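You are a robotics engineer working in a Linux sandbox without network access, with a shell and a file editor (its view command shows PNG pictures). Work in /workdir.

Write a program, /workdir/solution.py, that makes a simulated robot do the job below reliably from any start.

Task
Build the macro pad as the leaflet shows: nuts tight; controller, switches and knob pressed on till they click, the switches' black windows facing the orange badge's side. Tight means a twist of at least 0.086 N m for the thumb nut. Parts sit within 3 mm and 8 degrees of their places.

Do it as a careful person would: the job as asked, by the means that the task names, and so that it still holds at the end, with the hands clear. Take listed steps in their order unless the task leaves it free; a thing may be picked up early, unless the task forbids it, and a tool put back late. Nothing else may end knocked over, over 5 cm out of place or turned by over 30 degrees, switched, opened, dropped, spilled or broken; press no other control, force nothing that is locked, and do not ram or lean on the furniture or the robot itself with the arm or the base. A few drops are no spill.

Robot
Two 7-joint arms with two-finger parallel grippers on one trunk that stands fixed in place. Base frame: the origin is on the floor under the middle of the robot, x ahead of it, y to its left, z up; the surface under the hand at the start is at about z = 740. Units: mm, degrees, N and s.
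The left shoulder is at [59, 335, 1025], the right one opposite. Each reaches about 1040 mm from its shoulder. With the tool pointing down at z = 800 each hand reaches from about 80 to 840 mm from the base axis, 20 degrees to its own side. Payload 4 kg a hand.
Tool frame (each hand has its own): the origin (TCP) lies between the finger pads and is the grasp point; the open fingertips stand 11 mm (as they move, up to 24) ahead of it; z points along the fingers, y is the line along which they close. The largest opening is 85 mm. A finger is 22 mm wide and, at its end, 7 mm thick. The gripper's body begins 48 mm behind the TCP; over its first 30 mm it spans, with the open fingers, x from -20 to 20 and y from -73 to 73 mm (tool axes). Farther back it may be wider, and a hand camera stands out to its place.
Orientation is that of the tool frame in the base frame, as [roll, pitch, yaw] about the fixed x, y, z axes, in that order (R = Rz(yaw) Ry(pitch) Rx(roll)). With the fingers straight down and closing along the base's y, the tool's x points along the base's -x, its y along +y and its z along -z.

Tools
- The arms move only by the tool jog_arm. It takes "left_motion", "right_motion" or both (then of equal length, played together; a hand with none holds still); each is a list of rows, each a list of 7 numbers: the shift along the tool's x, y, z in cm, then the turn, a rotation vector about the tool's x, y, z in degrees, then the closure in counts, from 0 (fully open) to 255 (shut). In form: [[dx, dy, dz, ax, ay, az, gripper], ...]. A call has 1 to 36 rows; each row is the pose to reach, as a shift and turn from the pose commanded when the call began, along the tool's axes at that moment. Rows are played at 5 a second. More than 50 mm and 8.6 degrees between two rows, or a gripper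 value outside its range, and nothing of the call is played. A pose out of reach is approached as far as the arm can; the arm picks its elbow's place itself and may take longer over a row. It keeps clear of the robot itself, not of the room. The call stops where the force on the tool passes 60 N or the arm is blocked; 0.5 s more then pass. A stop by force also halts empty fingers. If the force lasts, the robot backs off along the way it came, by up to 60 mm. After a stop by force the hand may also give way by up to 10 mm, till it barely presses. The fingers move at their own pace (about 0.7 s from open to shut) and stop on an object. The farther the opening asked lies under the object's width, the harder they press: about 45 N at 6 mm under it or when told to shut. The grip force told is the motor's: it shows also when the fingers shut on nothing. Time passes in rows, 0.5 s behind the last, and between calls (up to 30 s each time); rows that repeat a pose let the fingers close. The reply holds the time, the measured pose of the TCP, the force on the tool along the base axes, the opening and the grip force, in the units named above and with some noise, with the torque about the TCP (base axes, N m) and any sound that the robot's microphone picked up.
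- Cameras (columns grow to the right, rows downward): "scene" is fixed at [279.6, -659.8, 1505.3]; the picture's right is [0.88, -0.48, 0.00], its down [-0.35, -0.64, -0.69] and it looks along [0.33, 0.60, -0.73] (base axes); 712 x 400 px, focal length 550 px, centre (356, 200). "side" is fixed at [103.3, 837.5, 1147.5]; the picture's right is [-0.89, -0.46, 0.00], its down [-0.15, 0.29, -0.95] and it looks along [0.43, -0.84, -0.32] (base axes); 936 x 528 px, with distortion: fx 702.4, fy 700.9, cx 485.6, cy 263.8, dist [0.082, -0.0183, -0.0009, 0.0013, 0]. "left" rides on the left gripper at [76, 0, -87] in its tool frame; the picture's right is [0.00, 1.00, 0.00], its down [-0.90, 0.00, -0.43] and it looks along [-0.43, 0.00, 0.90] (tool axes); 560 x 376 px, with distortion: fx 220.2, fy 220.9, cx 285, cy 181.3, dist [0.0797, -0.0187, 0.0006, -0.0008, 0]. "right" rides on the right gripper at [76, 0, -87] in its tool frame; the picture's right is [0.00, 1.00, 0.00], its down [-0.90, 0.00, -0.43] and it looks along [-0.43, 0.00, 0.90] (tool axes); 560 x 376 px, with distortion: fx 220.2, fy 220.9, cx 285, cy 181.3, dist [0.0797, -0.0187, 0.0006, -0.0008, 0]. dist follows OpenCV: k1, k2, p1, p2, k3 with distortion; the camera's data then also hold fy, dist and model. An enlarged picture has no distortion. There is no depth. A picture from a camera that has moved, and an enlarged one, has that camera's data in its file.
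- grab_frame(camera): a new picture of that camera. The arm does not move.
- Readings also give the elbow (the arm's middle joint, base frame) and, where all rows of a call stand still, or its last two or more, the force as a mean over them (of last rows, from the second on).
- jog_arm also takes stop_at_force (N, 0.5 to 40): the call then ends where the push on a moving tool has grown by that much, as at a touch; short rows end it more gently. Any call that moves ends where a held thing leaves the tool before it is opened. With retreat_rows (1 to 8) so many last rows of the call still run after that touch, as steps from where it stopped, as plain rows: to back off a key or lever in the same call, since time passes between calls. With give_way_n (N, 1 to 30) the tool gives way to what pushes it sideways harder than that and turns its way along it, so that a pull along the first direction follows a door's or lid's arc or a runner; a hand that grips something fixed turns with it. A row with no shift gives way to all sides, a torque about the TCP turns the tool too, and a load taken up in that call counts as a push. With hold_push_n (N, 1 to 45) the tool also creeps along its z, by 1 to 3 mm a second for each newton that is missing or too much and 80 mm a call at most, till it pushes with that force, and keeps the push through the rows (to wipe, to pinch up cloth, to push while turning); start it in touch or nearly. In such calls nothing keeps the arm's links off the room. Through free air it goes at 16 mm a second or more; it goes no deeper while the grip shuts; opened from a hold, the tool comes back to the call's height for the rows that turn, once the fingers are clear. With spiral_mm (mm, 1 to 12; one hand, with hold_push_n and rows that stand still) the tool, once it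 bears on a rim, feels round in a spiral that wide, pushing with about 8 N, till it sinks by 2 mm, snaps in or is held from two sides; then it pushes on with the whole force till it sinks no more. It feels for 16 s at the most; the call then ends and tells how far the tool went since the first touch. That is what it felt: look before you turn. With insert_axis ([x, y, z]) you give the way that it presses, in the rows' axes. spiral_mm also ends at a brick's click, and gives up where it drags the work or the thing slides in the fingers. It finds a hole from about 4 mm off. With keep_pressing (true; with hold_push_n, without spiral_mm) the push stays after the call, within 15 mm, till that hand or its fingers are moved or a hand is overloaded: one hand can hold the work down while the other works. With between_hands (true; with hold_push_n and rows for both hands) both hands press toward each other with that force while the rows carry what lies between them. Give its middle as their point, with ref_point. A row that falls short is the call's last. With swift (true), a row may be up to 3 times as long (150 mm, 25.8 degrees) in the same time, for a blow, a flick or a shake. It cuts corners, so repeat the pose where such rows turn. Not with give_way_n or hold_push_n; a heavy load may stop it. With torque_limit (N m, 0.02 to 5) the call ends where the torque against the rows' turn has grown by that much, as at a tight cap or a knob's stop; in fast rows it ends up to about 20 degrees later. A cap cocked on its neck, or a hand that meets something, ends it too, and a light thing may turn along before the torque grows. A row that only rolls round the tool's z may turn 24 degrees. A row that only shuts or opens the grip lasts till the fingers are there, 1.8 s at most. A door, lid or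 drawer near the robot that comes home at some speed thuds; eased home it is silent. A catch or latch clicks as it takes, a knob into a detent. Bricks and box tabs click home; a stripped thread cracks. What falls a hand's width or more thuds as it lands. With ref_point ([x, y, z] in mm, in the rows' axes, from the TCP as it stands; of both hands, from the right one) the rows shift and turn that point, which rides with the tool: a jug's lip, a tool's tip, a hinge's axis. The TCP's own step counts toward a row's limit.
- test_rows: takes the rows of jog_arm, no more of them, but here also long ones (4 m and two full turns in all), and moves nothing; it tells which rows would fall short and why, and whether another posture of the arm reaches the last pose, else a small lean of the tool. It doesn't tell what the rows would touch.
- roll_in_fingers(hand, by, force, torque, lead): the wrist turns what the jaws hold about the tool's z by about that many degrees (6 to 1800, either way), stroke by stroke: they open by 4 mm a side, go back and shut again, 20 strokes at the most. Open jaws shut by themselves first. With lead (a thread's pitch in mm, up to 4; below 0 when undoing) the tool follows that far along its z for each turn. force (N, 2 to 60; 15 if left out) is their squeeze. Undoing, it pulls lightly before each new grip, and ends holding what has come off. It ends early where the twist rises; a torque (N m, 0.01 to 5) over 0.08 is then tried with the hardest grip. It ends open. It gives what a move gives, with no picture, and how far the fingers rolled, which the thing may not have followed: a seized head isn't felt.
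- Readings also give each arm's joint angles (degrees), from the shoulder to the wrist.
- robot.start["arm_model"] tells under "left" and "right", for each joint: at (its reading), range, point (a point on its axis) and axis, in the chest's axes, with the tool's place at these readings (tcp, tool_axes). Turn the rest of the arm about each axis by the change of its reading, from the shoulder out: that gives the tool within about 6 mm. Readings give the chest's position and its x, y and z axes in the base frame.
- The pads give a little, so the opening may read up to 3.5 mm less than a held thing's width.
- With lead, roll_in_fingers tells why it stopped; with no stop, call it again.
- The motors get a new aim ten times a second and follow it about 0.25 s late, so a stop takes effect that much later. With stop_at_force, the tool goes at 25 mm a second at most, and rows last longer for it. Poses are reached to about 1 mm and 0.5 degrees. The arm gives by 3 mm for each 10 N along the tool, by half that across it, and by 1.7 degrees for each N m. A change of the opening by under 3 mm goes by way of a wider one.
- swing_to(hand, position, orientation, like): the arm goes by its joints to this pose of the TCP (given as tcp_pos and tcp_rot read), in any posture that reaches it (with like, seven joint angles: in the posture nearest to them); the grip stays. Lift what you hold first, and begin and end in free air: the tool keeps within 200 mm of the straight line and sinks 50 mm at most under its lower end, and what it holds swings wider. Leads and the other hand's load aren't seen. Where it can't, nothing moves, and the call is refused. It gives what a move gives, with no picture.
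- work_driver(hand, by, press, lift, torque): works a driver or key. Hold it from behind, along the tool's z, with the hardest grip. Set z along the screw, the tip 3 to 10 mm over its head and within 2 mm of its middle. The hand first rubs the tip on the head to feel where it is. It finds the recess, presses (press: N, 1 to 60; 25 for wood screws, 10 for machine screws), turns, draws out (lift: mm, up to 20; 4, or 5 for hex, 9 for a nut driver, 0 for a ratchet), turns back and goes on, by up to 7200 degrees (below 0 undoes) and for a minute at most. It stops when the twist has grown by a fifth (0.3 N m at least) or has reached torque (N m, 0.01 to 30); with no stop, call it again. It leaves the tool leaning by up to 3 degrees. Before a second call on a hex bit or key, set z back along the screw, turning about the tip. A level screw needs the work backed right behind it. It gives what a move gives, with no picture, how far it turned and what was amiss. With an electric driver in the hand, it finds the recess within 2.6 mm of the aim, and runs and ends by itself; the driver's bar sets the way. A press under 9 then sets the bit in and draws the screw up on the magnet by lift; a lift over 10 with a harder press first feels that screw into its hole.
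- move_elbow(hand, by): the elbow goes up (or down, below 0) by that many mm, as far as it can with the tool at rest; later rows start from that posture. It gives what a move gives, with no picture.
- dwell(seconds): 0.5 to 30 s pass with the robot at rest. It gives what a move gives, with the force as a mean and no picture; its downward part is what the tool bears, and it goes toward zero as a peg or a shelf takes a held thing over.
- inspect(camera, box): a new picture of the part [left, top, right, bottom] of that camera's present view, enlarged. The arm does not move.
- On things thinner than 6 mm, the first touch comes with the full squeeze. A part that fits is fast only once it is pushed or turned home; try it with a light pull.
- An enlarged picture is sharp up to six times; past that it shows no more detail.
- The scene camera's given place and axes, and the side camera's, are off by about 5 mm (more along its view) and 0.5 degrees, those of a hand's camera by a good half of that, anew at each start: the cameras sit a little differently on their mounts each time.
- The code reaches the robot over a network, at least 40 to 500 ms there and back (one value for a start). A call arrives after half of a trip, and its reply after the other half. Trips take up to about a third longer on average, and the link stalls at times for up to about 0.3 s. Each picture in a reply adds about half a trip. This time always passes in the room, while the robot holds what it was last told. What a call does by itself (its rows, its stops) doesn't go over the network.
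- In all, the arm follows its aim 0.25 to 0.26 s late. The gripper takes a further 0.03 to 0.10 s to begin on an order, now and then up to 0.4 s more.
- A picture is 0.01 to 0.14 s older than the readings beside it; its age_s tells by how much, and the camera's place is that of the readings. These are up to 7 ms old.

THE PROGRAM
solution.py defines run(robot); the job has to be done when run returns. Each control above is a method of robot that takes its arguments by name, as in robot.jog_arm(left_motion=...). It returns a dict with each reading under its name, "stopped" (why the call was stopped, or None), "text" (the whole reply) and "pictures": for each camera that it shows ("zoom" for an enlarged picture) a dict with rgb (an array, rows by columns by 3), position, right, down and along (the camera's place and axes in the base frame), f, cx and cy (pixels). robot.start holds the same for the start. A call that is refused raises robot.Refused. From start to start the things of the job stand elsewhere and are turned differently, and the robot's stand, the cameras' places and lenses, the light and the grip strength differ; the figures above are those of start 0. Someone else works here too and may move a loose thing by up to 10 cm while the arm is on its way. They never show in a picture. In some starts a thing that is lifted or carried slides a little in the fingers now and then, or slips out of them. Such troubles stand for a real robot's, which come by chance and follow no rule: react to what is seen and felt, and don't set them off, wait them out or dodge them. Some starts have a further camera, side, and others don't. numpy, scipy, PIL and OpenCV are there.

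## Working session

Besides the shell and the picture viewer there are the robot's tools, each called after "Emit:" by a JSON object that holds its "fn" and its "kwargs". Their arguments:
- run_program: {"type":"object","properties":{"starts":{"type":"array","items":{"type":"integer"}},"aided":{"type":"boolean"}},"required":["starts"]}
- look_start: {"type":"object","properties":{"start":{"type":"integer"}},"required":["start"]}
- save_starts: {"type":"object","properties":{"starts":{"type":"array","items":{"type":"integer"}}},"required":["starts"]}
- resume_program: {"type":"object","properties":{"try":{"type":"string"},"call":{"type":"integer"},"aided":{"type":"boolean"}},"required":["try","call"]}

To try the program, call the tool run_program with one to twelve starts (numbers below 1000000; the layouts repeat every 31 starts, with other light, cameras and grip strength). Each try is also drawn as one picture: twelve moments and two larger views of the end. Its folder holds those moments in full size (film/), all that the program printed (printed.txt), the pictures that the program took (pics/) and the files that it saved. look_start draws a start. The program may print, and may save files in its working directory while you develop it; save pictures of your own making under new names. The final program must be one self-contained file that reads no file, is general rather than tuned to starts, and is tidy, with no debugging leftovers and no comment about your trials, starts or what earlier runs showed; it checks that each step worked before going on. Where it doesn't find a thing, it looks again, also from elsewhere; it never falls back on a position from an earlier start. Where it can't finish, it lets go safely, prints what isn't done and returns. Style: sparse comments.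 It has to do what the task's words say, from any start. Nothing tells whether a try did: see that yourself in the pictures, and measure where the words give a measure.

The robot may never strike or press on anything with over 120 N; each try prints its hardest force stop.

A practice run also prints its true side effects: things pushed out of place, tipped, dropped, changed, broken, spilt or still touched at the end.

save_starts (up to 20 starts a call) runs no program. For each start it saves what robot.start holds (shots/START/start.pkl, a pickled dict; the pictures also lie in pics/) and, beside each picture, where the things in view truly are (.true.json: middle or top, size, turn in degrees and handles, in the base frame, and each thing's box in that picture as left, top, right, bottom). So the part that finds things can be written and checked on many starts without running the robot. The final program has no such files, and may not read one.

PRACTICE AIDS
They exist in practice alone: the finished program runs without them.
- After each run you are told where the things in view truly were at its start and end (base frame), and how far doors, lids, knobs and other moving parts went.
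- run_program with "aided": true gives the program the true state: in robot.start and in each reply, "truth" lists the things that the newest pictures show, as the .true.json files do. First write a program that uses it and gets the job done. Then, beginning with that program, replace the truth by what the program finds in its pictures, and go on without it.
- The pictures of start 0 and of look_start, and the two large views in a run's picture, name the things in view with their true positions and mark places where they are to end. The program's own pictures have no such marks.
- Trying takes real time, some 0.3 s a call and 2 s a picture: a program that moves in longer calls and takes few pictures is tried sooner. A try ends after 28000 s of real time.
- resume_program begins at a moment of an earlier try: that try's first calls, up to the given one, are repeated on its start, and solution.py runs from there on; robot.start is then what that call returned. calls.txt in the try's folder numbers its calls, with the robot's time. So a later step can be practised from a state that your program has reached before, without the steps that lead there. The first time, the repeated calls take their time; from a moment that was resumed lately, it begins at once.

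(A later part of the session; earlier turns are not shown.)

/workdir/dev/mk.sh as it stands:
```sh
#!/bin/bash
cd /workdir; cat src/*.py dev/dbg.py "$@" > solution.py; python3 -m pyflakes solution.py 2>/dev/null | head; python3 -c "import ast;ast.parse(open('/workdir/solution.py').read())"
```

```bash
cd /workdir && sed -n 290,442p src/g_job.py
```

```text
        ends = np.array([(-45, 0, 0), (45, 0, 0)])
        return (top.inv() @ board)(ends) - ends

    def reach_beside(self, places, tips, opening):
        """Lowers the fingers at the first of these places round the pad that is free; returns the arm, or None."""
        for place in places:
            point = self.pad(place) + EZ * (tips + tip_ahead(opening))
            arm = self.handiest(point)
            tool = self.cheapest(arm, [(self.effort(arm, q), q) for way in (0, 180) for q in [Pose(point, tool_down(self.pad.yaw + way))]], opening)
            if tool:
                self.travel(arm, tool.at_height(tool.p[2] - tips + 30), opening, rest=1)
                if not arm.feel(tool, 3.5, 4):
                    return arm
                arm.move(arm.aim.raised(20))
        return None

    def push_plates(self, ends):
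        """Pushes the plates lengthwise until they all bear on the studs."""
        arm = self.reach_beside([(end * (HALF_LENGTH + 16), 0, 0) for end in ends], 11.5, 0)
        if arm:
            start = arm.aim
            way = self.pad.R[:, 0] * np.sign((self.pad.p - start.p) @ self.pad.R[:, 0])
            arm.feel(start.moved(way * 8), 3, 1)
            note("pushed", self.pad.inv()(arm.pose.p), arm.force)
            arm.move(start, start.raised(20))

    def pinch_plates(self, end):
        """Brings the long edges of the plates flush with the base's near one end."""
        arm = self.reach_beside([(end * x, 0, 0) for x in (55, 30, 75)], 4, 2 * HALF_WIDTH + SPARE_OPENING)
        if arm:
            arm.set_grip(2 * HALF_WIDTH - 4, 3)
            note("pinched", arm.opening, arm.read("grip_force"), arm.force)
            self.let_go(arm)

    def square_stack(self):
        """Lines the circuit board up with the switch plate, without which no switch would stay in."""
        off = self.board_offset()
        for first in (1, -1, 1):
            if np.abs(off).max() < 0.35:
                return
            for end, across in zip((-1, 1), off[:, 1]):
                if abs(across) > 0.2:
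                    self.pinch_plates(end)
            if abs(off[0, 0]) > 0.2:
                self.push_plates((first, -first))
            off = self.board_offset()
        if np.abs(off).max() > 0.8:
            raise Setback("the circuit board lies off under the switch plate")


# ---------------------------------------------------------------- the small parts

class Builder(Stacker):
    def __init__(self, robot):
        super().__init__(robot)
        self.doubted, self.wanted = [], None

    def examine(self, arm, sighting, wanted, visits):
        """Looks closely at a sighting: the merit, shape and pose of what lies there, and the picture from above."""
        point, odds = sighting.point, sighting.odds
        above = self.peek(arm, point, 3.2, turned=90 * bool(visits))
        seen = min(spot_things(above, point[2] - 10), key=lambda s: norm(s.point - point) - 8 * s.odds.get(wanted, 0), default=None)
        if seen and norm(seen.point - point) < sighting.leeway:
            point, odds = seen.point, seen.odds
        aslant = self.peek(arm, point, 3.6, unlike=above)
        for view in (above, aslant) if beyond(self.pad, point) < 30 else ():
            view.cache["built"] = compare_with_built(view, self.pad, self.mounted)[1].astype(np.uint8)
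        rivals = sorted((shape for shape in odds if shape is not wanted and odds[shape] > 0.2), key=lambda shape: -odds[shape])
        ranked = identify([wanted] + rivals[:2], point, [above, aslant], self.table)
        note("examined", point, [(round(m, 2), s.name) for m, s, _ in ranked], ranked[0][2], "views", above.n)
        score, shape, pose = max(ranked, key=lambda rank: rank[0] + 0.03 * (rank[1] is wanted))
        if pose.tilt < (5 if shape is CONTROLLER else 9):
            pose = Pose(pose(shape.middle) - pose.level().R @ shape.middle, pose.level().R)
        gap, sight = pose(shape.corners)[:, 2].min() - self.table, pose.p - above.pos
        return score, shape, pose.moved(-gap * sight / sight[2]) if gap < 1.5 else pose, above

    def find_part(self, slot):
        wanted, place = slot.shape, (self.pad @ slot.pose).p

        def visits_to(sighting):
            return sum(norm(point - sighting.point) < 15 for point in self.doubted)

        def promise(sighting):
            tries = visits_to(sighting) + sum(norm(tool.p - sighting.point) < 35 for tool in self.missed)
            return sighting.odds[wanted] * (1 - norm(sighting.point - place) / 3000) * 0.85 ** tries

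        while True:
            sighting = max((s for s in self.chart.sightings if s.odds.get(wanted, 0) > 0.035), key=promise, default=None)
            if sighting is None:
                raise Setback(f"no {wanted.name} is in sight")
            arm, visits = self.handiest(sighting.point, place), visits_to(sighting)
            self.doubted.append(sighting.point)
            odds, sighting.odds[wanted] = sighting.odds[wanted], 0
            score, shape, pose, above = self.examine(arm, sighting, wanted, visits)
            if any(norm((self.pad @ done.pose).p - pose.p) < 3 for done in self.mounted):
                sighting.odds = {}
            elif score < max(0.78 - 0.06 * visits, 0.62):
                sighting.odds[wanted] = min(odds, 1) * 0.5 * ramp(score, 0.45, 0.8) * (shape is wanted)
            elif shape is wanted:
                self.doubted.pop()
                self.chart.sightings.remove(sighting)
                return arm, pose, above
            else:
                sighting.odds = {shape: 1.0}

    def mounting_turn(self, arm, slot, held):
        """The tool's orientation in which the held part goes into its slot."""
        target = self.pad @ slot.pose
        if slot.shape is NUT:
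            return tool_down(bearing(target.p - arm.shoulder) + arm.side * 150)
        if slot.shape is KNOB:
            ways = [Pose(target.p + EZ * 30, tool_down(target.yaw + way)) for way in (0, 180)]
            return min(ways, key=lambda tool: abs(arm.twist(tool) - 140)).R
        return target.R @ held.R.T.round()

    def stage(self, arm, R, point):
        """A pose from which the camera sees the point from above and the held part against bare table."""
        options = []
        for x, y in product((76, 56, 36, 10, -15), (0, 20, -20, 38, -38, 56, -56)):
            pose = self.over(Pose(point - R @ vec(x, y, 0), R))
            behind = pose((-40, 0, 88))
            crowd = max(18 - beyond(self.pad, behind), 0) + max(16 - self.chart.room[self.chart.cell(behind)], 0) / 10
            options.append((math.hypot(76 - x, y) / 25 + crowd + norm(pose.p - arm.aim.p) / 80, pose))
        return self.cheapest(arm, options, 20)

    def check_held(self, arm):
        """Corrects the held part's pose by a picture, and tells whether it still sits as it was taken."""
        shape, guess = arm.load, arm.pose @ arm.held
        view = arm.look(guess(shape.middle), 4.5)
        pose, score = refine(shape, guess, [view], (2.5, 1.5, 1.0, 0.6, 0.4), (guess, (1.5, 1.5, 0.3, 3, 3, 0.1 if shape.round else 2)))
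        held = arm.pose.inv() @ pose
        shift, tilt = held(shape.hold.tips) - arm.held(shape.hold.tips), angle(held.R[:, 2], -EZ)
        note("held", shift, "tilt", tilt, "score", score, "agree", agreement(shape, pose, view), "view", view.n)
        arm.held = held
        return arm.holds() and norm(shift) < 1.6 and tilt < 7 and score > 0.3

    def find_slot(self, arm, slot):
        view = arm.look((self.pad @ slot.pose).p, 2.8)
        top = self.pad.raised(PLATES[-1].seat)
        pose, score = refine(PLATES[-1], top, [view], (2.5, 1.5, 0.8, 0.5), (top, (2, 2, 0.1, 0.1, 0.1, 1)), self.blockers(top))
        note("slot", slot.name, top.inv() @ pose, score, "view", view.n)
        if score < 0.3:
            raise Setback("the pad is not where it was")
        self.pad = pad = pose.level().at_height(self.table)
        if slot.marks:
            pad, score = refine(slot.marks, pad, [view], (0.8, 0.5), (pad, (0.4, 0.4, 0.05, 0.02, 0.02, 0.02)))
            note("marks", self.pad.inv()(pad.p), score)
        return pad @ slot.pose

    def mount(self, arm, slot):
        """Makes the held part fast in its slot. Returns False if it has to be gripped anew first."""
        hold = slot.shape.hold
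        for _ in range(3):
```

```bash
cd /workdir && cat src/c_parts.py src/f_hands.py
```

```text
# ---------------------------------------------------------------- the kit, in the frame of the steel base

STUDS = [(-82, 19), (-82, -19), (82, 15), (82, -15)]
STUD_TOP = 28.0
NUT_TWIST = 0.11
RACK = 12.0
DECK = 21.6
KEYS = [((col - 2) * 19.05, row * 9.525) for row in (1, -1) for col in range(5)]
GREEN_KEYS = [KEYS[5], KEYS[4]]
WINDOWS = [(-61, 6.8, 21.4, 36.4), (61, 0, 14.6, 14.6)]
POSTS = [(*stud, 2, 2, STUD_TOP) for stud in STUDS] + [(61, 0, 3, 3, 34.8), (-61.1, 5.8, 9, 15, 25.1)]
STUD_TIPS = spots(STUDS, STUD_TOP, 1.08)
SOCKETS = spots([(-61.1 + x, 5.8 + 2.54 * (k - 5.5)) for x in (-7.62, 7.62) for k in range(12)], 25.1, 0.5, 4)
LEDS = [(*p, 1.6, *n, BY_LIGHT, 0) for x, y in KEYS for p, n in border(x, y - 5.08, 2.05, 1.2, 0.45)]
BOARD_MARKS = Flat([(x, y, z + 15, *rest) for x, y, z, *rest in LEDS] + SOCKETS)

BASE = Sheet("steel base", None, 0.0, 9.5, BY_ANY, prints=STUD_TIPS, bevel=0.6)
PLATES = [
    Sheet("bottom frame", "orange", 10.0, 5.0, BY_COLOUR, [(0, 0, 142, 40)], STUDS,
          handles=[(vec(x, 0, -1.0), 90, 21.0, 5.0) for x in (-81.5, 81.5)]),
    Sheet("circuit board", "board", 15.0, 1.6, BY_COLOUR, (), STUDS, spots(STUDS, 1.6, 4.1) + LEDS,
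          handles=[(vec(-61.1, 5.8, 3.5), 90, 17.8, 10.1)]),
    Sheet("spacer frame", None, 16.6, 3.5, BY_LIGHT, [(0, 0, 96, 39)] + WINDOWS, STUDS,
          handles=[(vec(-81.85, 5, -1.8), 90, 20.3, 3.5)]),
    Sheet("switch plate", "blue", 20.1, 1.5, BY_COLOUR, [(x, y, 14.4, 14.4) for x, y in KEYS] + WINDOWS, STUDS,
          handles=[(vec(-81.85, 5, -3.5), 90, 20.3, 1.5)]),
]

# For mounting: where the fingertips go, the turn of their closing line, the width there, how far under it they aim, the
# part's top, the height above its seat at which it hovers, and that at which a stop means a miss. For moving it about:
# its waist, the widths there, and how far from upright it will be once let go at each tilt.
Hold = namedtuple("Hold", "tips closing width squeeze top hover rim waist spans tumble")
BLOCK_TUMBLE = (0, 15, 30, 45, 80, 100, 135, 180), (0, 4, 20, 50, 36, 36, 70, 80)
SWITCH_TUMBLE = (2, 9, 18, 25, 31, 42, 66, 74, 87, 104, 114, 130, 180), (0, 35, 35, 8, 8, 55, 55, 44, 55, 36, 36, 66, 80)


def switch_shape(colour):
    """The origin is under the flange; the window is on the -y side. A hard squeeze would shoot the tapered top out."""
    return Shape(
        f"{colour} switch", colour, 4, Hold((0, 0, 2.8), 0, 11.5, 2.4, 6.2, 9.0, 2.8, (0, 0, 0.4), (15.4, 15.4), SWITCH_TUMBLE),
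        (box(7.8, 7.8, (0, 0.8)), DARK),
        (tapered((7.3, 7.3, 0.8), (5.8, 4.9, 6.2), cut=0.6), PAINT),
        (tapered((6.95, 6.95, 0), (6.95, 6.95, -2.1), (6.1, 6.1, -5.2), cut=0.3), DARK),
        (drum((1.95, -5.2), (1.95, -7.0), (1.2, -8.25), sides=8), DARK),
        (box(2.9, (-6.5, -5.0), (1.8, 5.2)), DARK),
        (tapered((2.0, 2.0, 6.2), (2.0, 2.0, 9.8), cut=1.35), PAINT),
        recess=((0, -1, 0.44), *([(x, z / 3 - 6.9, z) for x in xs for z in (2.6, 3.5, 4.4)] for xs in ((0, -1, 1, -2, 2), (-4.4, 4.4)))))


YELLOW, GREEN = switch_shape("yellow"), switch_shape("green")
NUT = Shape(
    "thumb nut", "brass", 360, Hold((0, 0, 5.5), 0, 15.6, 10, 10.5, 9.0, 5.0, (0, 0, 7.5), (15.6, 15.6), BLOCK_TUMBLE),
    (drum((7.9, 3.0), (7.9, 10.5)), PAINT), (drum((4.8, 0), (4.8, 3.0)), PAINT),
    dot(7.9, 10.5, FACE), dot(2.15, 10.53, PIT), dot(4.8, 0, FACE), dot(2.15, -0.03, PIT))
KNOB = Shape(
    "knob", "red", 360, Hold((0, 0, 7.0), 0, 17.7, 10, 16.0, 12.5, 7.0, (0, 0, 9.0), (17.7, 17.7), BLOCK_TUMBLE),
    (drum((8.8, 0), (8.8, 15.3), (8.55, 16.0)), PAINT), dot(3.1, 0, PIT),
    recess=(-EZ, drum((2.9, 0), (1.5, 0)), drum((6.3, 0))))
CONTROLLER = Shape(
    "controller", None, 1, Hold((0, -6.7, 3.2), 90, 18.1, 10, 7.8, 6.5, 2.9, (0, 0, 7.0), (18.1, 33.5), BLOCK_TUMBLE),
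    (box(9, 16.5, (6.2, 7.8)), DARK),
    *[(box((s * 6.35, s * 8.9), (-16.1, 14.3), (3.9, 6.2)), DARK) for s in (-1, 1)],
    *[(box((s * 7.2, s * 8.05), (-15.2, 13.6), (0, 3.9)), HIDDEN) for s in (-1, 1)],
    (box(4.45, (10, 17.4), (7.8, 11)), HIDDEN),
    *[(box(half, span, (7.8, 7.84)), BRIGHT) for half, span in ((2.4, (1.6, 6.4)), (2.8, (-6.3, 0.8)), (4.8, (-9.1, -6.8)), (4, (-11.6, -9.1)))])
SHAPES = [NUT, CONTROLLER, GREEN, YELLOW, KNOB]

# A place on the pad for a part, with the marks that show where exactly it is.
Slot = namedtuple("Slot", "name shape pose marks")
SLOTS = [Slot(f"thumb nut {k + 1}", NUT, Pose((*STUDS[n], DECK)), Flat(spots([STUDS[n]], STUD_TOP, 1.08))) for k, n in enumerate((0, 3, 1, 2))]
SLOTS.append(Slot("controller", CONTROLLER, Pose((-61.2, 6.7, 21.5)), Flat(SOCKETS)))
SLOTS += [Slot(f"green switch {k + 1}", GREEN, Pose((*key, DECK)), None) for k, key in enumerate(GREEN_KEYS)]
SLOTS += [Slot(f"yellow switch {k + 1}", YELLOW, Pose((*key, DECK)), None) for k, key in enumerate(key for key in KEYS if key not in GREEN_KEYS)]
SLOTS.append(Slot("knob", KNOB, Pose((61, 0, 25.2)), Flat(spots([(61, 0)], 34.8, 1.6))))


# ---------------------------------------------------------------- moving about the table

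WORKPLACE = 490.0
SURVEY_SHIFTS = [(0, 0), (0, 0), (25, 20), (-20, 10), (40, 35)]


class Hands:
    """Both arms over the table: only one is out at a time."""

    def __init__(self, robot):
        self.link = Link(robot)
        self.arms = [Arm(self.link, "left"), Arm(self.link, "right")]
        self.table = 740.0
        self.out = set(self.arms)
        self.chart = self.pad = None
        self.missed = []
        self.surveys = 0

    def park(self, arm):
        """Takes the hand to its resting place, and the joints back to their usual posture."""
        home = Pose(arm.shoulder + vec(300, 110 * arm.side, 0), tool_down(20 * arm.side)).at_height(self.table + 190)
        if not arm.tangled():
            self.go(arm, home)
        if arm.tangled():
            for _ in range(math.ceil((home.p[2] - arm.pose.p[2]) / 45)):
                arm.play([arm.aim.raised(45)])
            arm.swing_to(home)
        self.out.discard(arm)

    def clear_of_cards(self, arm, pose, opening, margin=8):
        points = [finger_points(opening)[:30], body_points(opening)] + ([arm.held(arm.load.corners)] if arm.load else [])
        points = pose(np.vstack(points))
        return self.chart is None or bool((self.chart.card_height(points, margin) < np.maximum(points[:, 2] - self.table, 0)).all())

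    def allows(self, arm, pose, opening=85.0, margin=8):
        if not (arm.reaches(pose) and arm.reaches(self.over(pose))):
            return False
        body = pose(body_points(opening))
        least = 18 if self.pad is None else np.where(beyond(self.pad, body) < 20, 38, 18)
        return bool((body[:, 2] > self.table + least).all()) and self.clear_of_cards(arm, pose, opening, margin)

    def over(self, pose):
        return pose.at_height(max(pose.p[2], self.table + 88))

    def effort(self, arm, pose, start=None):
        """About how many seconds the way there takes."""
        start = start or arm.aim
        return max(norm(pose.p - start.p) / 45, abs(arm.twist(pose) - arm.twist(start)) / 8) / 5

    def go(self, arm, goal, grip=None, rest=0):
        """Goes up, across and down; round the cards where they are in the way."""
        way = [goal]
        if norm((goal.p - arm.aim.p)[:2]) > 8 or norm(rotvec(goal.R @ arm.aim.R.T)) > 10:
            begin, end = self.over(arm.aim), self.over(goal)
            way = [begin, end, goal]
            if not all(self.clear_of_cards(arm, q, arm.grip) for q in arm.path(begin, end)[:-1]):
                way[1:1] = [q.moved(EX * min(0, 620 - q.p[0])) for q in (begin, end)]
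            way = [q for q, before in zip(way, [arm.aim] + way) if norm(q.p - before.p) > 1.5 or norm(q.R - before.R) > 0.02]
        arm.move(*way[:-1], goal, grip=grip, rest=rest)

    def travel(self, arm, goal, grip=None, rest=0):
        for other in self.arms:
            if arm.tangled() if other is arm else other in self.out:
                self.park(other)
        self.out = {arm}
        self.go(arm, goal, grip, rest)

    def cheapest(self, arm, options, opening=85.0):
        """The allowed pose with the least cost among (cost, pose) pairs, or None."""
        return next((pose for _, pose in sorted(options, key=lambda option: option[0]) if self.allows(arm, pose, opening)), None)

    def peek(self, arm, point, zoom, unlike=None, turned=0):
        """A close picture of the point: from above, or else from another angle than a given picture."""
        options = []
        for by, lean, x in product(range(0, 360, 20), (0, 10, 20, 32), (76, 50, 25, 0, -25)):
            R = tool_down(split_tool(arm.aim.R)[0] + by, lean)
            pose = Pose(point - R @ vec(x, 0, 78 + lean), R)
            sight = point - pose(CAM_AT)
            miss = angle(sight, -EZ)
            if unlike:
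                miss = abs(angle(sight, point - unlike.pos) - 32) + max(miss - 42, 0)
            options.append((miss / 6 + abs(wrap(by - turned)) / 40 + lean / 20, pose))
        pose = self.cheapest(arm, options)
        if pose is None:
            raise Setback(f"the {arm.name} camera cannot get a view of {point.round()}")
        self.travel(arm, pose, 85, rest=2)
        return arm.look(point, zoom)

    def works_at(self, arm, point):
        """Whether the hand can stand upright at this point, with its wrist free to turn."""
        tool = Pose(point, tool_down(bearing(point - arm.shoulder) + arm.side * 150)).at_height(self.table + 30)
        return arm.reaches(tool, 5) and arm.reaches(self.over(tool))

    def handiest(self, *points):
        """The arm that gets to these points most easily."""
        def strain(arm):
            far = max(norm((point - arm.shoulder)[:2]) for point in points)
            awkward = sum(not self.works_at(arm, point) for point in points)
            return max(far, 640, 4 * far - 2100) + 100 * awkward - 25 * (self.out == {arm}) - 0.05 * arm.side * points[0][1]
        return min(self.arms, key=strain)

    def survey(self):
        """Both hands sweep the table with their cameras, from somewhat other places each time."""
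        for arm in sorted(self.arms, key=lambda arm: arm not in self.out):
            self.park(arm)
        self.out = set(self.arms)
        dx, dy = SURVEY_SHIFTS[self.surveys % len(SURVEY_SHIFTS)]
        self.surveys += 1
        rows, outer, inner, views = ((400 - dx, 0), (590 - dx, 0), (715 - dx / 2, 18)), 340 - dy, 110 + dy, []
        for (x, lean), ys in [(row, (outer, -inner)) for row in rows] + [(row, (inner, -outer)) for row in rows[::-1]]:
            goals = [Pose((x, y, self.table + 210), tool_down(0, lean)) for y in ys]
            paths = [arm.path(arm.aim, goal) for arm, goal in zip(self.arms, goals)]
            n = max(map(len, paths)) + 2
            reply = self.link.do("jog_arm", **{f"{arm.name}_motion": arm.rows((path + path[-1:] * n)[:n], [85] * n)
                                               for arm, path in zip(self.arms, paths)})
            for arm, goal in zip(self.arms, goals):
                arm.aim, arm.grip = goal, 85.0
                if reply["stopped"] or "short by" in reply["text"]:
                    arm.resync()
                views.append(arm.look(None, 1.77))
        for arm in self.arms if self.chart is None else ():
            own = [view for view in views if view.hand == arm.name]
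            arm.white = white_gains(own)
            for view in own:
                view.balance(arm.white)
        self.chart = Chart(self.table, views)

    def bare_spot(self, near, room, arms, avoid=(), span=np.zeros(3)):
        """The spot nearest to a point with that much bare table round it (and round a line of that half span), and its cost."""
        grid = self.chart.grid[::3, ::3]
        lack = 0
        for points in (grid + span * t for t in ((-1, -0.5, 0, 0.5, 1) if span.any() else (0,))):
            lack += np.maximum(room - self.chart.room[self.chart.cell(points)], 0) + np.maximum(370 - points[..., 0], 0)
            for arm in arms:
                lack += np.maximum(np.abs(np.linalg.norm((points - arm.shoulder)[..., :2], axis=-1) - 510) - 130, 0)
            for point, distance in avoid:
                lack += np.maximum(distance - np.linalg.norm((points - point)[..., :2], axis=-1), 0)
        cost = np.linalg.norm((grid - near)[..., :2], axis=-1) + 40 * lack
        return vec(*grid[np.unravel_index(cost.argmin(), cost.shape)][:2], self.table), float(cost.min())

    def calibrate(self, arm):
        """Touches the table at a bare spot, then works out how the camera sits from the table's grain."""
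        avoid = [(tool.p, 70) for tool in self.missed]
        spot = self.bare_spot(vec(440, 100 * arm.side, 0), 60, [arm], avoid)[0]
        ahead = bearing(spot - arm.shoulder)
        start = Pose(spot + EZ * 50, tool_down(ahead + arm.side * 10))
        self.missed.append(start)
        self.travel(arm, start, grip=0)
        if not arm.feel(start.raised(-45), 3, 4) or abs(arm.pose.p[2] - tip_ahead(0) - self.table) > 3 * len(self.missed):
            raise Setback("the table is not where it should be")
        self.table = arm.pose.p[2] - tip_ahead(0)
        spot = vec(*spot[:2], self.table)
        arm.move(arm.aim.raised(50))
        views = []
        for yaw, lean, at in [(10, 0, (0, 0, 70)), (10, 0, (85, 35, 70)), (100, 0, (30, -35, 70)),
                              (190, 18, (10, 0, 85)), (190, 0, (0, 0, 70)), (190, 0, (80, 0, 120))]:
            R = tool_down(ahead + arm.side * yaw, lean)
            arm.move(Pose(spot - R @ at, R), grip=85, rest=2)
            views.append(arm.look(spot, 2))
        mount = solve_mount(views, spot, self.table)
        note("table", self.table, "mount", mount)
        if mount is None:
            raise Setback("the table's grain did not show the camera's place")
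        arm.mount, self.missed = mount, []
        for view in self.chart.views:
            if view.hand == arm.name:
                view.mount(mount)
        self.chart = Chart(self.table, self.chart.views)

    def choose(self, arm, kinds, clutter, onward):
        """The grip that costs least, counting crowding, earlier misses and the way on from a final grip.

        Each kind of grips comes with the least that any of them can cost."""
        best, least = None, math.inf
        for lowest, grips in kinds:
            for grip in sorted(grips, key=lambda grip: grip.cost) if lowest < least else ():
                opening = grip.width + SPARE_OPENING
                if grip.cost >= least:
                    break
                misses = [(norm(tool.p - grip.tool.p), abs(tool.R[:, 1] @ grip.tool.R[:, 1]) > 0.95) for tool in self.missed]
                cost = grip.cost + self.effort(arm, grip.tool) + 20 * sum(ramp(-away, -28, -6) for away, alike in misses if alike)
                cost += (80 + 150 * sum(away < 45 for away, _ in misses)) * clutter.cost(grip.tool(finger_points(opening)))
                if cost < least and self.allows(arm, grip.tool, opening, 0):
                    cost += 100 * (not self.clear_of_cards(arm, grip.tool, opening)) + (onward(grip) if grip.final else 0)
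                    if cost < least:
                        best, least = grip, cost
        if best is None:
            raise Setback(f"the {arm.name} hand has no way to take hold")
        note("grip", arm.name, "final" if best.final else "moving", "cost", float(best.cost), float(least), "lean", lean_of(best.tool), "at", best.point, "crowd", clutter.cost(best.tool(finger_points(best.width + SPARE_OPENING))))
        return best

    def take(self, arm, thing, pose, grip):
        tool, opening = grip.tool, grip.width + SPARE_OPENING
        back = unit(EZ - tool.R[:, 1] * tool.R[2, 1])
        self.missed.append(tool)
        self.travel(arm, tool.moved(back * 27), opening, rest=1)
        met = arm.feel(tool.moved(-4 * back * grip.grounded), 3.5, 4.5)
        if not met and not grip.grounded:
            arm.settle(tool, 0.6 if grip.final and thing in SHAPES else 1.0, 3, tool.R[:, 1])
        short = float((arm.pose.p - tool.p) @ back)
        rough = thing in SHAPES and not grip.final
        blocked = short > (3.5 if rough else 2.5)
        if not blocked:
            arm.set_grip(np.clip(grip.width - 10, 0, 4) if rough else grip.width - (thing.hold.squeeze if thing in SHAPES else 10), 3)
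        note("took", met, short, "opening", arm.opening, "force", arm.read("grip_force"), "off", tool.inv()(arm.pose.p))
        if blocked or not arm.holds() or abs(arm.opening - grip.width) > (12 if rough else 1.6 if thing in SHAPES else 3.5):
            arm.set_grip(opening)
            arm.move(arm.aim.moved(back * 27))
            raise Setback(f"the fingers did not get the {thing.name}")
        arm.load, arm.held = thing, arm.pose.inv() @ pose
        if grip.final or thing in SHAPES:
            arm.held = squeezed(arm.held, grip.point, thing in (NUT, KNOB))
        arm.move(arm.aim.moved(back * 14), step=7)
        if not arm.holds():
            raise Setback(f"the {thing.name} slipped out of the fingers")
        self.missed.pop()

    def let_go(self, arm, by=SPARE_OPENING):
        arm.load = None
        arm.set_grip(min(arm.opening + by, 85), 2)
        arm.move(arm.aim.moved(unit(EZ - arm.aim.R[:, 1] * arm.aim.R[2, 1]) * 16), step=8)

    def set_down(self, arm, tool, above):
        self.travel(arm, tool.raised(above))
        arm.feel(tool.raised(-6), 2.5, 4.5)
        note("set down", float(arm.pose.p[2] - tool.p[2]), "lean", lean_of(tool), "opening", arm.opening)
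        self.let_go(arm)
```

```bash
cd /workdir && cat dev/dbg.py dev/go.sh dev/final.py
```

```text
import pickle, time, os
np.set_printoptions(precision=2, suppress=True, linewidth=170)
_n=[0]
def save_view(v,tag=''):
    d={k:x for k,x in v.__dict__.items() if k not in('cache','tool','rgb')}
    d['png']=cv2.imencode('.png',v.rgb)[1]
    if v.tool is not None: d['tool']=(v.tool.p,v.tool.R)
    d['tag']=tag; d['n']=_n[0]; _n[0]+=1; v.n=d['n']
    with open('views.pkl','ab') as f: pickle.dump(d,f)
    return v
def load_views(path):
    out=[]
    with open(path,'rb') as f:
        while True:
            try: d=pickle.load(f)
            except EOFError: return out
            v=View.__new__(View); v.__dict__.update(d); v.rgb=cv2.imdecode(d['png'],1); v.cache={}
            v.tool=Pose(*d['tool']) if 'tool' in d else None
            out.append(v)
def extra(r):
    return ' | '.join(l for l in r['text'].split('\n') if not l.startswith(('time:','left_','right_','chest','left joints','right joints')))
def show(a,tag=''):
    r=a.link.last; h=a.name
    print(tag,'t',r['time'],'p',r[h+'_tcp_pos'],'r',r[h+'_tcp_rot'],'F',a.force,'T',r[h+'_ft_torque'],'o',r[h+'_opening'],'g',r[h+'_grip_force'],extra(r)[:400])
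Pose.__repr__=lambda s:f"<{s.p} tilt {s.tilt:.1f} yaw {s.yaw:.1f}>"

_calls=[0]; _link=[None]
def note(*a):
    t=_link[0].last['time'] if _link[0] else 0
    print(f'[{_calls[0]} {t:.0f}s]',*[round(x,2) if isinstance(x,float) else x for x in a],flush=True)
_do=Link.do
def _do2(self,control,**a):
    _link[0]=self
    _calls[0]+=1
    if self.last['time']>_LIMIT[0]: _LIMIT[0]=1e9; raise Stop()
    r=_do(self,control,**a)
    if 'left the tool' in r['text']: note('   SLIP',extra(r)[:80],[self.last[h+'_tcp_pos'] for h in('left','right')])
    if 'short by' in r['text'] or 'out of reach' in r['text']: note('   SHORT',extra(r)[:300])
    elif r.get('sound') or r.get('sounds') or 'sound' in r['text'] or 'heard' in r['text']: note('   SOUND',extra(r)[:200])
    return r
Link.do=_do2
_look=Arm.look
def _look2(self,*a,**k):
    v=_look(self,*a,**k); save_view(v,sys._getframe(1).f_code.co_name+'<'+sys._getframe(2).f_code.co_name); return v
import sys
Arm.look=_look2

def revive(robot,start):
    d=pickle.load(open(f'/workdir/shots/{start%31}/start.pkl','rb'))
    robot.start={**d,**robot.start,'pictures':d['pictures']}

import traceback
def trouble_text(t):
    return str(t) if isinstance(t,Setback) else traceback.format_exc()
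_STOP=[99]
def _named():
    return {**{s.name:s for s in SHAPES+PLATES+[BASE]},**{'slot:'+s.name:s for s in SLOTS}}
def _plain(o):
    if isinstance(o,Slot): return ('@','slot:'+o.name)
    if isinstance(o,(Shape,Sheet)): return ('@',o.name)
    if isinstance(o,Arm): return ('@',o.name)
    if isinstance(o,View):
        d={k:v for k,v in o.__dict__.items() if k not in('cache','rgb')}; d['cache']={}
        return ('view',_plain(d),cv2.imencode('.png',o.rgb)[1])
    if isinstance(o,dict): return ('dict',[(_plain(k),_plain(v)) for k,v in o.items()])
    if isinstance(o,(list,set,tuple)): return (type(o).__name__,[_plain(v) for v in o])
    if isinstance(o,(Pose,Chart,Sighting)): return ('obj',type(o).__name__,_plain({k:v for k,v in o.__dict__.items() if k not in('grid',)}))
    if isinstance(o,np.ndarray) and o.size>1e4: return ('big',o.astype(np.float16))
    return o
def _back(o,names):
    if not isinstance(o,tuple): return o
    if o[0]=='@': return names[o[1]]
    if o[0]=='big': return o[1].astype(np.float32)
    if o[0]=='dict': return {_back(k,names):_back(v,names) for k,v in o[1]}
    if o[0]=='view':
        v=View.__new__(View); v.__dict__.update(_back(o[1],names)); v.rgb=cv2.imdecode(o[2],1); return v
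    if o[0]=='obj':
        c=globals()[o[1]]; v=c.__new__(c); v.__dict__.update(_back(o[2],names))
        if c is Chart: v.grid=level_grid((600,0),v.table+8,v.STEP,401,621)
        return v
    return {'list':list,'set':set,'tuple':tuple}[o[0]](_back(v,names) for v in o[1])
class Stop(BaseException): pass
_chart=[None,None]
def checkpoint(job,k):
    d={a:b for a,b in job.__dict__.items() if a not in('link','arms','chart')}
    arms=[{a:b for a,b in arm.__dict__.items() if a not in('link',)} for arm in job.arms]
    for a in arms: a['lens']={**a['lens'],'rgb':np.zeros((376,560,3),np.uint8)[:,:,:1]}
    if job.chart is not None and job.chart is not _chart[0]:
        _chart[:]=job.chart,f'chart_{k}.pkl'; pickle.dump(_plain(job.chart),open(_chart[1],'wb'))
    lens=[a.pop('lens') for a in arms]
    pickle.dump((_plain(d),_plain(arms),[{**l,'rgb':None} for l in lens],_chart[1],_plain(job.chart.sightings) if job.chart else None,_calls[0],_n[0]),open(f'state_{k}.pkl','wb'))
    if k>=_STOP[0]: raise Stop()
    return f'call {_calls[0]}'
def restore(robot,run,k):
    d,arms,lens,chart,sightings,calls,n=pickle.load(open(f'/workdir/runs/{run}/state_{k}.pkl','rb'))
    robot.start={**robot.start,'pictures':{h:{**l,'rgb':np.zeros((376,560,3),np.uint8)} for h,l in zip(('left','right'),lens)}}
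    if 'left_tcp_pos' not in robot.start: robot.start={**robot.start,**robot.dwell(seconds=0.5),'pictures':robot.start['pictures']}; calls+=1
    robot.start.setdefault('chest position',[0,0,1024.8])
    job=Builder(robot); names={**_named(),**{a.name:a for a in job.arms}}
    job.__dict__.update(_back(d,names))
    for a,b in zip(job.arms,_back(arms,names)): a.__dict__.update(b)
    job.chart=_back(pickle.load(open(f'/workdir/runs/{run}/{chart}','rb')),names); job.chart.sightings=_back(sightings,names)
    _calls[0]=calls; _link[0]=job.link
    return job
_LIMIT=[2600]; _SKIP=set()
_persist=Builder.persist
def _persist2(self,name,step):
    return True if name in _SKIP else _persist(self,name,step)
Builder.persist=_persist2
def dev_run(robot,stop=99,resume=None,limit=2600,skip=(),drop=(),flip=(),after=None):
    _FLIP.update({f:2 for f in flip})
    _DROP.update({d:1 for d in drop})
    _STOP[0]=stop; _LIMIT[0]=limit; _SKIP.update(skip)
    job=restore(robot,*resume) if resume else Builder(robot)
    try: print('LEFT',job.build())
    except Stop: pass
    if after: after(job)
    job.finish(); note('END'); print(' '*1900)

_DROP={}
_mount=Builder.mount
_rng=np.random.default_rng()
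def _mount2(self,arm,slot):
    if _DROP.get(slot.name,0)>0:
        _DROP[slot.name]-=1
        R=self.mounting_turn(arm,slot,arm.held); at=slot.pose.p[0]*.7+_rng.uniform(-25,25)
        q=Pose(self.pad((at,_rng.uniform(-24,24),0)),R).at_height(self.table+_rng.uniform(66,88))
        self.travel(arm,q); arm.set_grip(arm.opening+12); note('TEST DROP',self.pad.inv()(q.p)); arm.load=None
        raise Setback('test drop')
    return _mount(self,arm,slot)
Builder.mount=_mount2
_tw=[]
_learn=Arm.learn
def _learn2(self,d):
    _learn(self,d)
    with open('twist.txt','a') as f: print(self.name,round(self.twist(self.pose),1),round(lean_of(self.pose)),round(angle(self.limbs(self.pose)[1],EZ)),*self.pose.p,*self.read('joint angles'),file=f)
Arm.learn=_learn2

_FLIP={}
_examine=Builder.examine
def _examine2(self,arm,sighting,wanted,visits):
    score,shape,pose,above=_examine(self,arm,sighting,wanted,visits)
    if shape is wanted and score>.78 and _FLIP.get(shape.name,0)>0:
        _FLIP[shape.name]-=1; pose=variants(shape,pose)[1]; note('TEST FLIP',pose)
        pose=pose.raised(max(self.table-pose(shape.corners)[:,2].min(),0))
    return score,shape,pose,above
Builder.examine=_examine2

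def tangle_test(job):
    for arm in job.arms[::-1]:
        s=arm.side
        job.travel(arm,Pose((558,364*s,900),tool_down(207*s)),40)
        q=Pose((527,347*s,890),tool_down(170*s,-39))
        arm.move(q); note('TANGLE',arm.read('joint angles'),arm.reaches(q))
        try:
            job.travel(arm,Pose((500,50*s,830),tool_down(20*s,-30)))
        except Setback as e: note('TANGLE trouble',e)
        note('TANGLE after',arm.read('joint angles'),arm.pose)

def grip_test(job):
    for arm in job.arms:
        spot=job.bare_spot(vec(480,60*arm.side,0),55,[arm])[0]
        start=Pose(spot+EZ*40,tool_down(arm.side*20))
        job.travel(arm,start,grip=0); arm.feel(start.raised(-40),3,4)
        for d in (EX,EY):
            arm.play([arm.aim]*8,hold_push_n=10); arm.resync()
            arm.play([arm.aim.moved(d*k) for k in list(range(2,24,2))+[22]*3],hold_push_n=10,keep_pressing=True)
            note('DRAG',arm.name,arm.force,arm.read('ft_force')); arm.resync()
        arm.move(arm.aim.raised(30))
    slot=SLOTS[-2]; job.wanted=YELLOW
    ways=[(0,3.0,11.3,10),(90,3.0,12.6,10),(0,1.5,12.4,10),(0,3.0,11.3,2),(90,1.5,13.4,10),(0,3.0,11.3,10),(0,6.4,4,10),(0,2.0,12,4)]
    k=0
    for _ in range(24):
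        if k>=16: break
        try:
            arm,pose,above=job.find_part(slot)
            if pose.tilt>35: continue
            closing,z,width,under=ways[k%len(ways)]
            tools=[reach_down(pose.R@tool_down(closing+w),pose((0,0,z)),width,job.table)[0] for w in (0,180)]
            tool=job.cheapest(arm,[(job.effort(arm,t),t) for t in tools],22)
            if tool is None: continue
            k+=1
            back=-tool.R[:,2]
            job.travel(arm,tool.moved(back*27),21,rest=1)
            met=arm.feel(tool,3.5,4.5)
            if not met: arm.settle(tool,.6,3,tool.R[:,1])
            z0=tool.inv()(arm.pose.p)
            arm.set_grip(max(width-under,0),3); o=[arm.opening]; z1=tool.inv()(arm.pose.p); F=arm.read('grip_force'); f=arm.force@tool.R
            arm.move(arm.aim.moved(back*14),step=7); o.append(arm.opening)
            for _ in range(2):
                job.link.do('dwell',seconds=4); o.append(arm.opening)
            v=arm.look(arm.pose((0,0,24)),4.5)
            note('GRIP',arm.name,ways[(k-1)%len(ways)],'tilt',round(pose.tilt),'met',met,'z',z0[2],z1[2],'F',F,'Fz',f[2],'o',o,'view',v.n)
            arm.feel(tool,2.5,4); job.let_go(arm)
            job.chart.sightings.append(Sighting(vec(*pose.p[:2],job.table+10),{YELLOW:1.0-.02*k},0,20))
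        except Setback as e: note('TROUBLE',e); arm.resync()

def nut_test(job):
    def turn_of(arm,slot):
        r=job.link.do('grab_frame',camera=arm.name); p=(job.pad@slot.pose).p
        for t in r.get('truth') or []:
            m=t.get('centre') or t.get('top') or (0,0,0)
            if 'nut' in t['name'] and norm((vec(*m)-p)[:2])<8: return t
    for slot in SLOTS[:4]:
        try:
            target=job.pad@slot.pose; arm=job.handiest(target.p)
            R=job.mounting_turn(arm,slot,None)
            job.travel(arm,job.stage(arm,R,target.p),85,rest=2)
            target=job.find_slot(arm,slot)
            middle=Pose(target.p,R).at_height(job.table+DECK+(5.5 if slot.pose.p[0]<0 else 3.2)+tip_ahead(0))
            job.travel(arm,middle.raised(16),22); arm.settle(middle)
            note('NUT',slot.name,turn_of(arm,slot))
            for lim in (.088,.11):
                if not job.regrip_nut(arm,middle,22): note('NUT no grip'); break
                r=arm.play([middle@Pose((0,0,0),rz(a)) for a in range(1,31)],torque_limit=lim)
                t=turn_of(arm,slot)
                note('NUT',lim,r['twisted'],'roll',round(rotvec(middle.R.T@arm.pose.R)[2],1),'torque',arm.read('ft_torque')[2],t and t.get('yaw',t))
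            arm.set_grip(22); arm.move(arm.aim.raised(25))
        except Setback as e: note('NUT trouble',e); arm.resync()
_HOOK={}
_checkpoint=checkpoint
def checkpoint(job,k):
    r=_checkpoint(job,k)
    if k in _HOOK:
        try: _HOOK[k](job)
        except Exception: traceback.print_exc(file=sys.stdout)
    return r

def nut_curve(job):
    def turn_of(arm,slot):
        r=job.link.do('grab_frame',camera=arm.name); p=(job.pad@slot.pose).p; o=[None,None]
        for t in r.get('truth') or []:
            m=t.get('centre') or t.get('top') or (0,0,0)
            if 'nut' in t['name'] and norm((vec(*m)-p)[:2])<8: o[0]=t['yaw']
            if t['name']=='steel base': o[1]=t['yaw']
        return o
    for slot in SLOTS[:2]:
        try:
            job.find_pad()
            target=job.pad@slot.pose; arm=job.handiest(target.p)
            R=job.mounting_turn(arm,slot,None)
            job.travel(arm,job.stage(arm,R,target.p),85,rest=2)
            target=job.find_slot(arm,slot)
            middle=Pose(target.p,R).at_height(job.table+DECK+(5.5 if slot.pose.p[0]<0 else 4.4)+tip_ahead(0))
            job.travel(arm,middle.raised(16),22); arm.settle(middle)
            y0,b0=turn_of(arm,slot)
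            def rel():
                y,b=turn_of(arm,slot); return -wrap(y-b-y0+b0),'base',wrap(b-b0)
            if not job.regrip_nut(arm,middle,22): note('NUT no grip'); continue
            arm.play([middle@Pose((0,0,0),rz(-a)) for a in range(2,37,2)])
            note('NUT',slot.name,'loosened',*rel(),'grip',arm.read('grip_force'))
            for lim in (.03,.05,.07,.09,.11,.13,.15,.17,.19):
                T=[job.link.do('dwell',seconds=.5)[arm.name+'_ft_torque'][2] for _ in range(7)]
                r=arm.play([arm.aim@Pose((0,0,0),rz(a)) for a in range(1,31)],torque_limit=lim)
                note('NUT',lim,'T0',round(np.mean(T[:2]),3),round(np.mean(T[2:]),3),r['twisted'],'roll',round(rotvec(middle.R.T@arm.pose.R)[2],1),'nut',*rel(),'opening',arm.opening)
                if not r['twisted']: break
            arm.set_grip(22); arm.move(arm.aim.raised(25))
        except Setback as e: note('NUT trouble',e); arm.resync()
    job.find_pad()
#!/bin/bash
# usage: go.sh "args to dev_run"  e.g. go.sh "stop=9,limit=900,skip=['thumb nut 2']"
cd /workdir
echo "def run(robot): dev_run(robot,$1)" > /tmp/main.py; dev/mk.sh /tmp/main.py
import glob,ast,re,sys,collections
src=''.join(open(f).read() for f in sorted(glob.glob('/workdir/src/*.py')))
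text=''.join(l for l in src.splitlines(True) if not l.lstrip().startswith('note('))
tree=ast.parse(text)
dest=sys.argv[1] if len(sys.argv)>1 else '/workdir/solution.py'
open(dest,'w').write(text)
for f in ast.walk(tree):
    if isinstance(f,ast.FunctionDef):
        st={n.id for n in ast.walk(f) if isinstance(n,ast.Name) and isinstance(n.ctx,ast.Store)}|{a.arg for a in f.args.args}
        ld={n.id for n in ast.walk(f) if isinstance(n,ast.Name) and isinstance(n.ctx,ast.Load)}
        if st-ld-{'_'}: print('unused local',f.name,st-ld-{'_'})
words=collections.Counter(re.findall(r'\w+',text))
names={n.name for n in ast.walk(tree) if isinstance(n,(ast.FunctionDef,ast.ClassDef))}|{n.id for s in tree.body if isinstance(s,ast.Assign) for t in s.targets for n in ast.walk(t) if isinstance(n,ast.Name)}|{a.name for s in tree.body if isinstance(s,ast.ImportFrom) for a in s.names}
used={n.id for n in ast.walk(tree) if isinstance(n,ast.Name) and isinstance(n.ctx,ast.Load)}|{n.attr for n in ast.walk(tree) if isinstance(n,ast.Attribute) and isinstance(n.ctx,ast.Load)}
print('unused',[n for n in names-used if not n.startswith('__')], 'attrs',{n.attr for n in ast.walk(tree) if isinstance(n,ast.Attribute) and isinstance(n.ctx,ast.Store)}-used)
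import builtins
allst={n.id for n in ast.walk(tree) if isinstance(n,ast.Name) and isinstance(n.ctx,ast.Store)}|{n.arg for n in ast.walk(tree) if isinstance(n,ast.arg)}
print('undefined',{n.id for n in ast.walk(tree) if isinstance(n,ast.Name)}-allst-names-set(dir(builtins))-{'math','cv2','np'})
L=[len(l) for l in text.splitlines()]
print(len(L),'lines; over 130:',sum(l>130 for l in L),'over 140:',sum(l>140 for l in L),'max',max(L))
```

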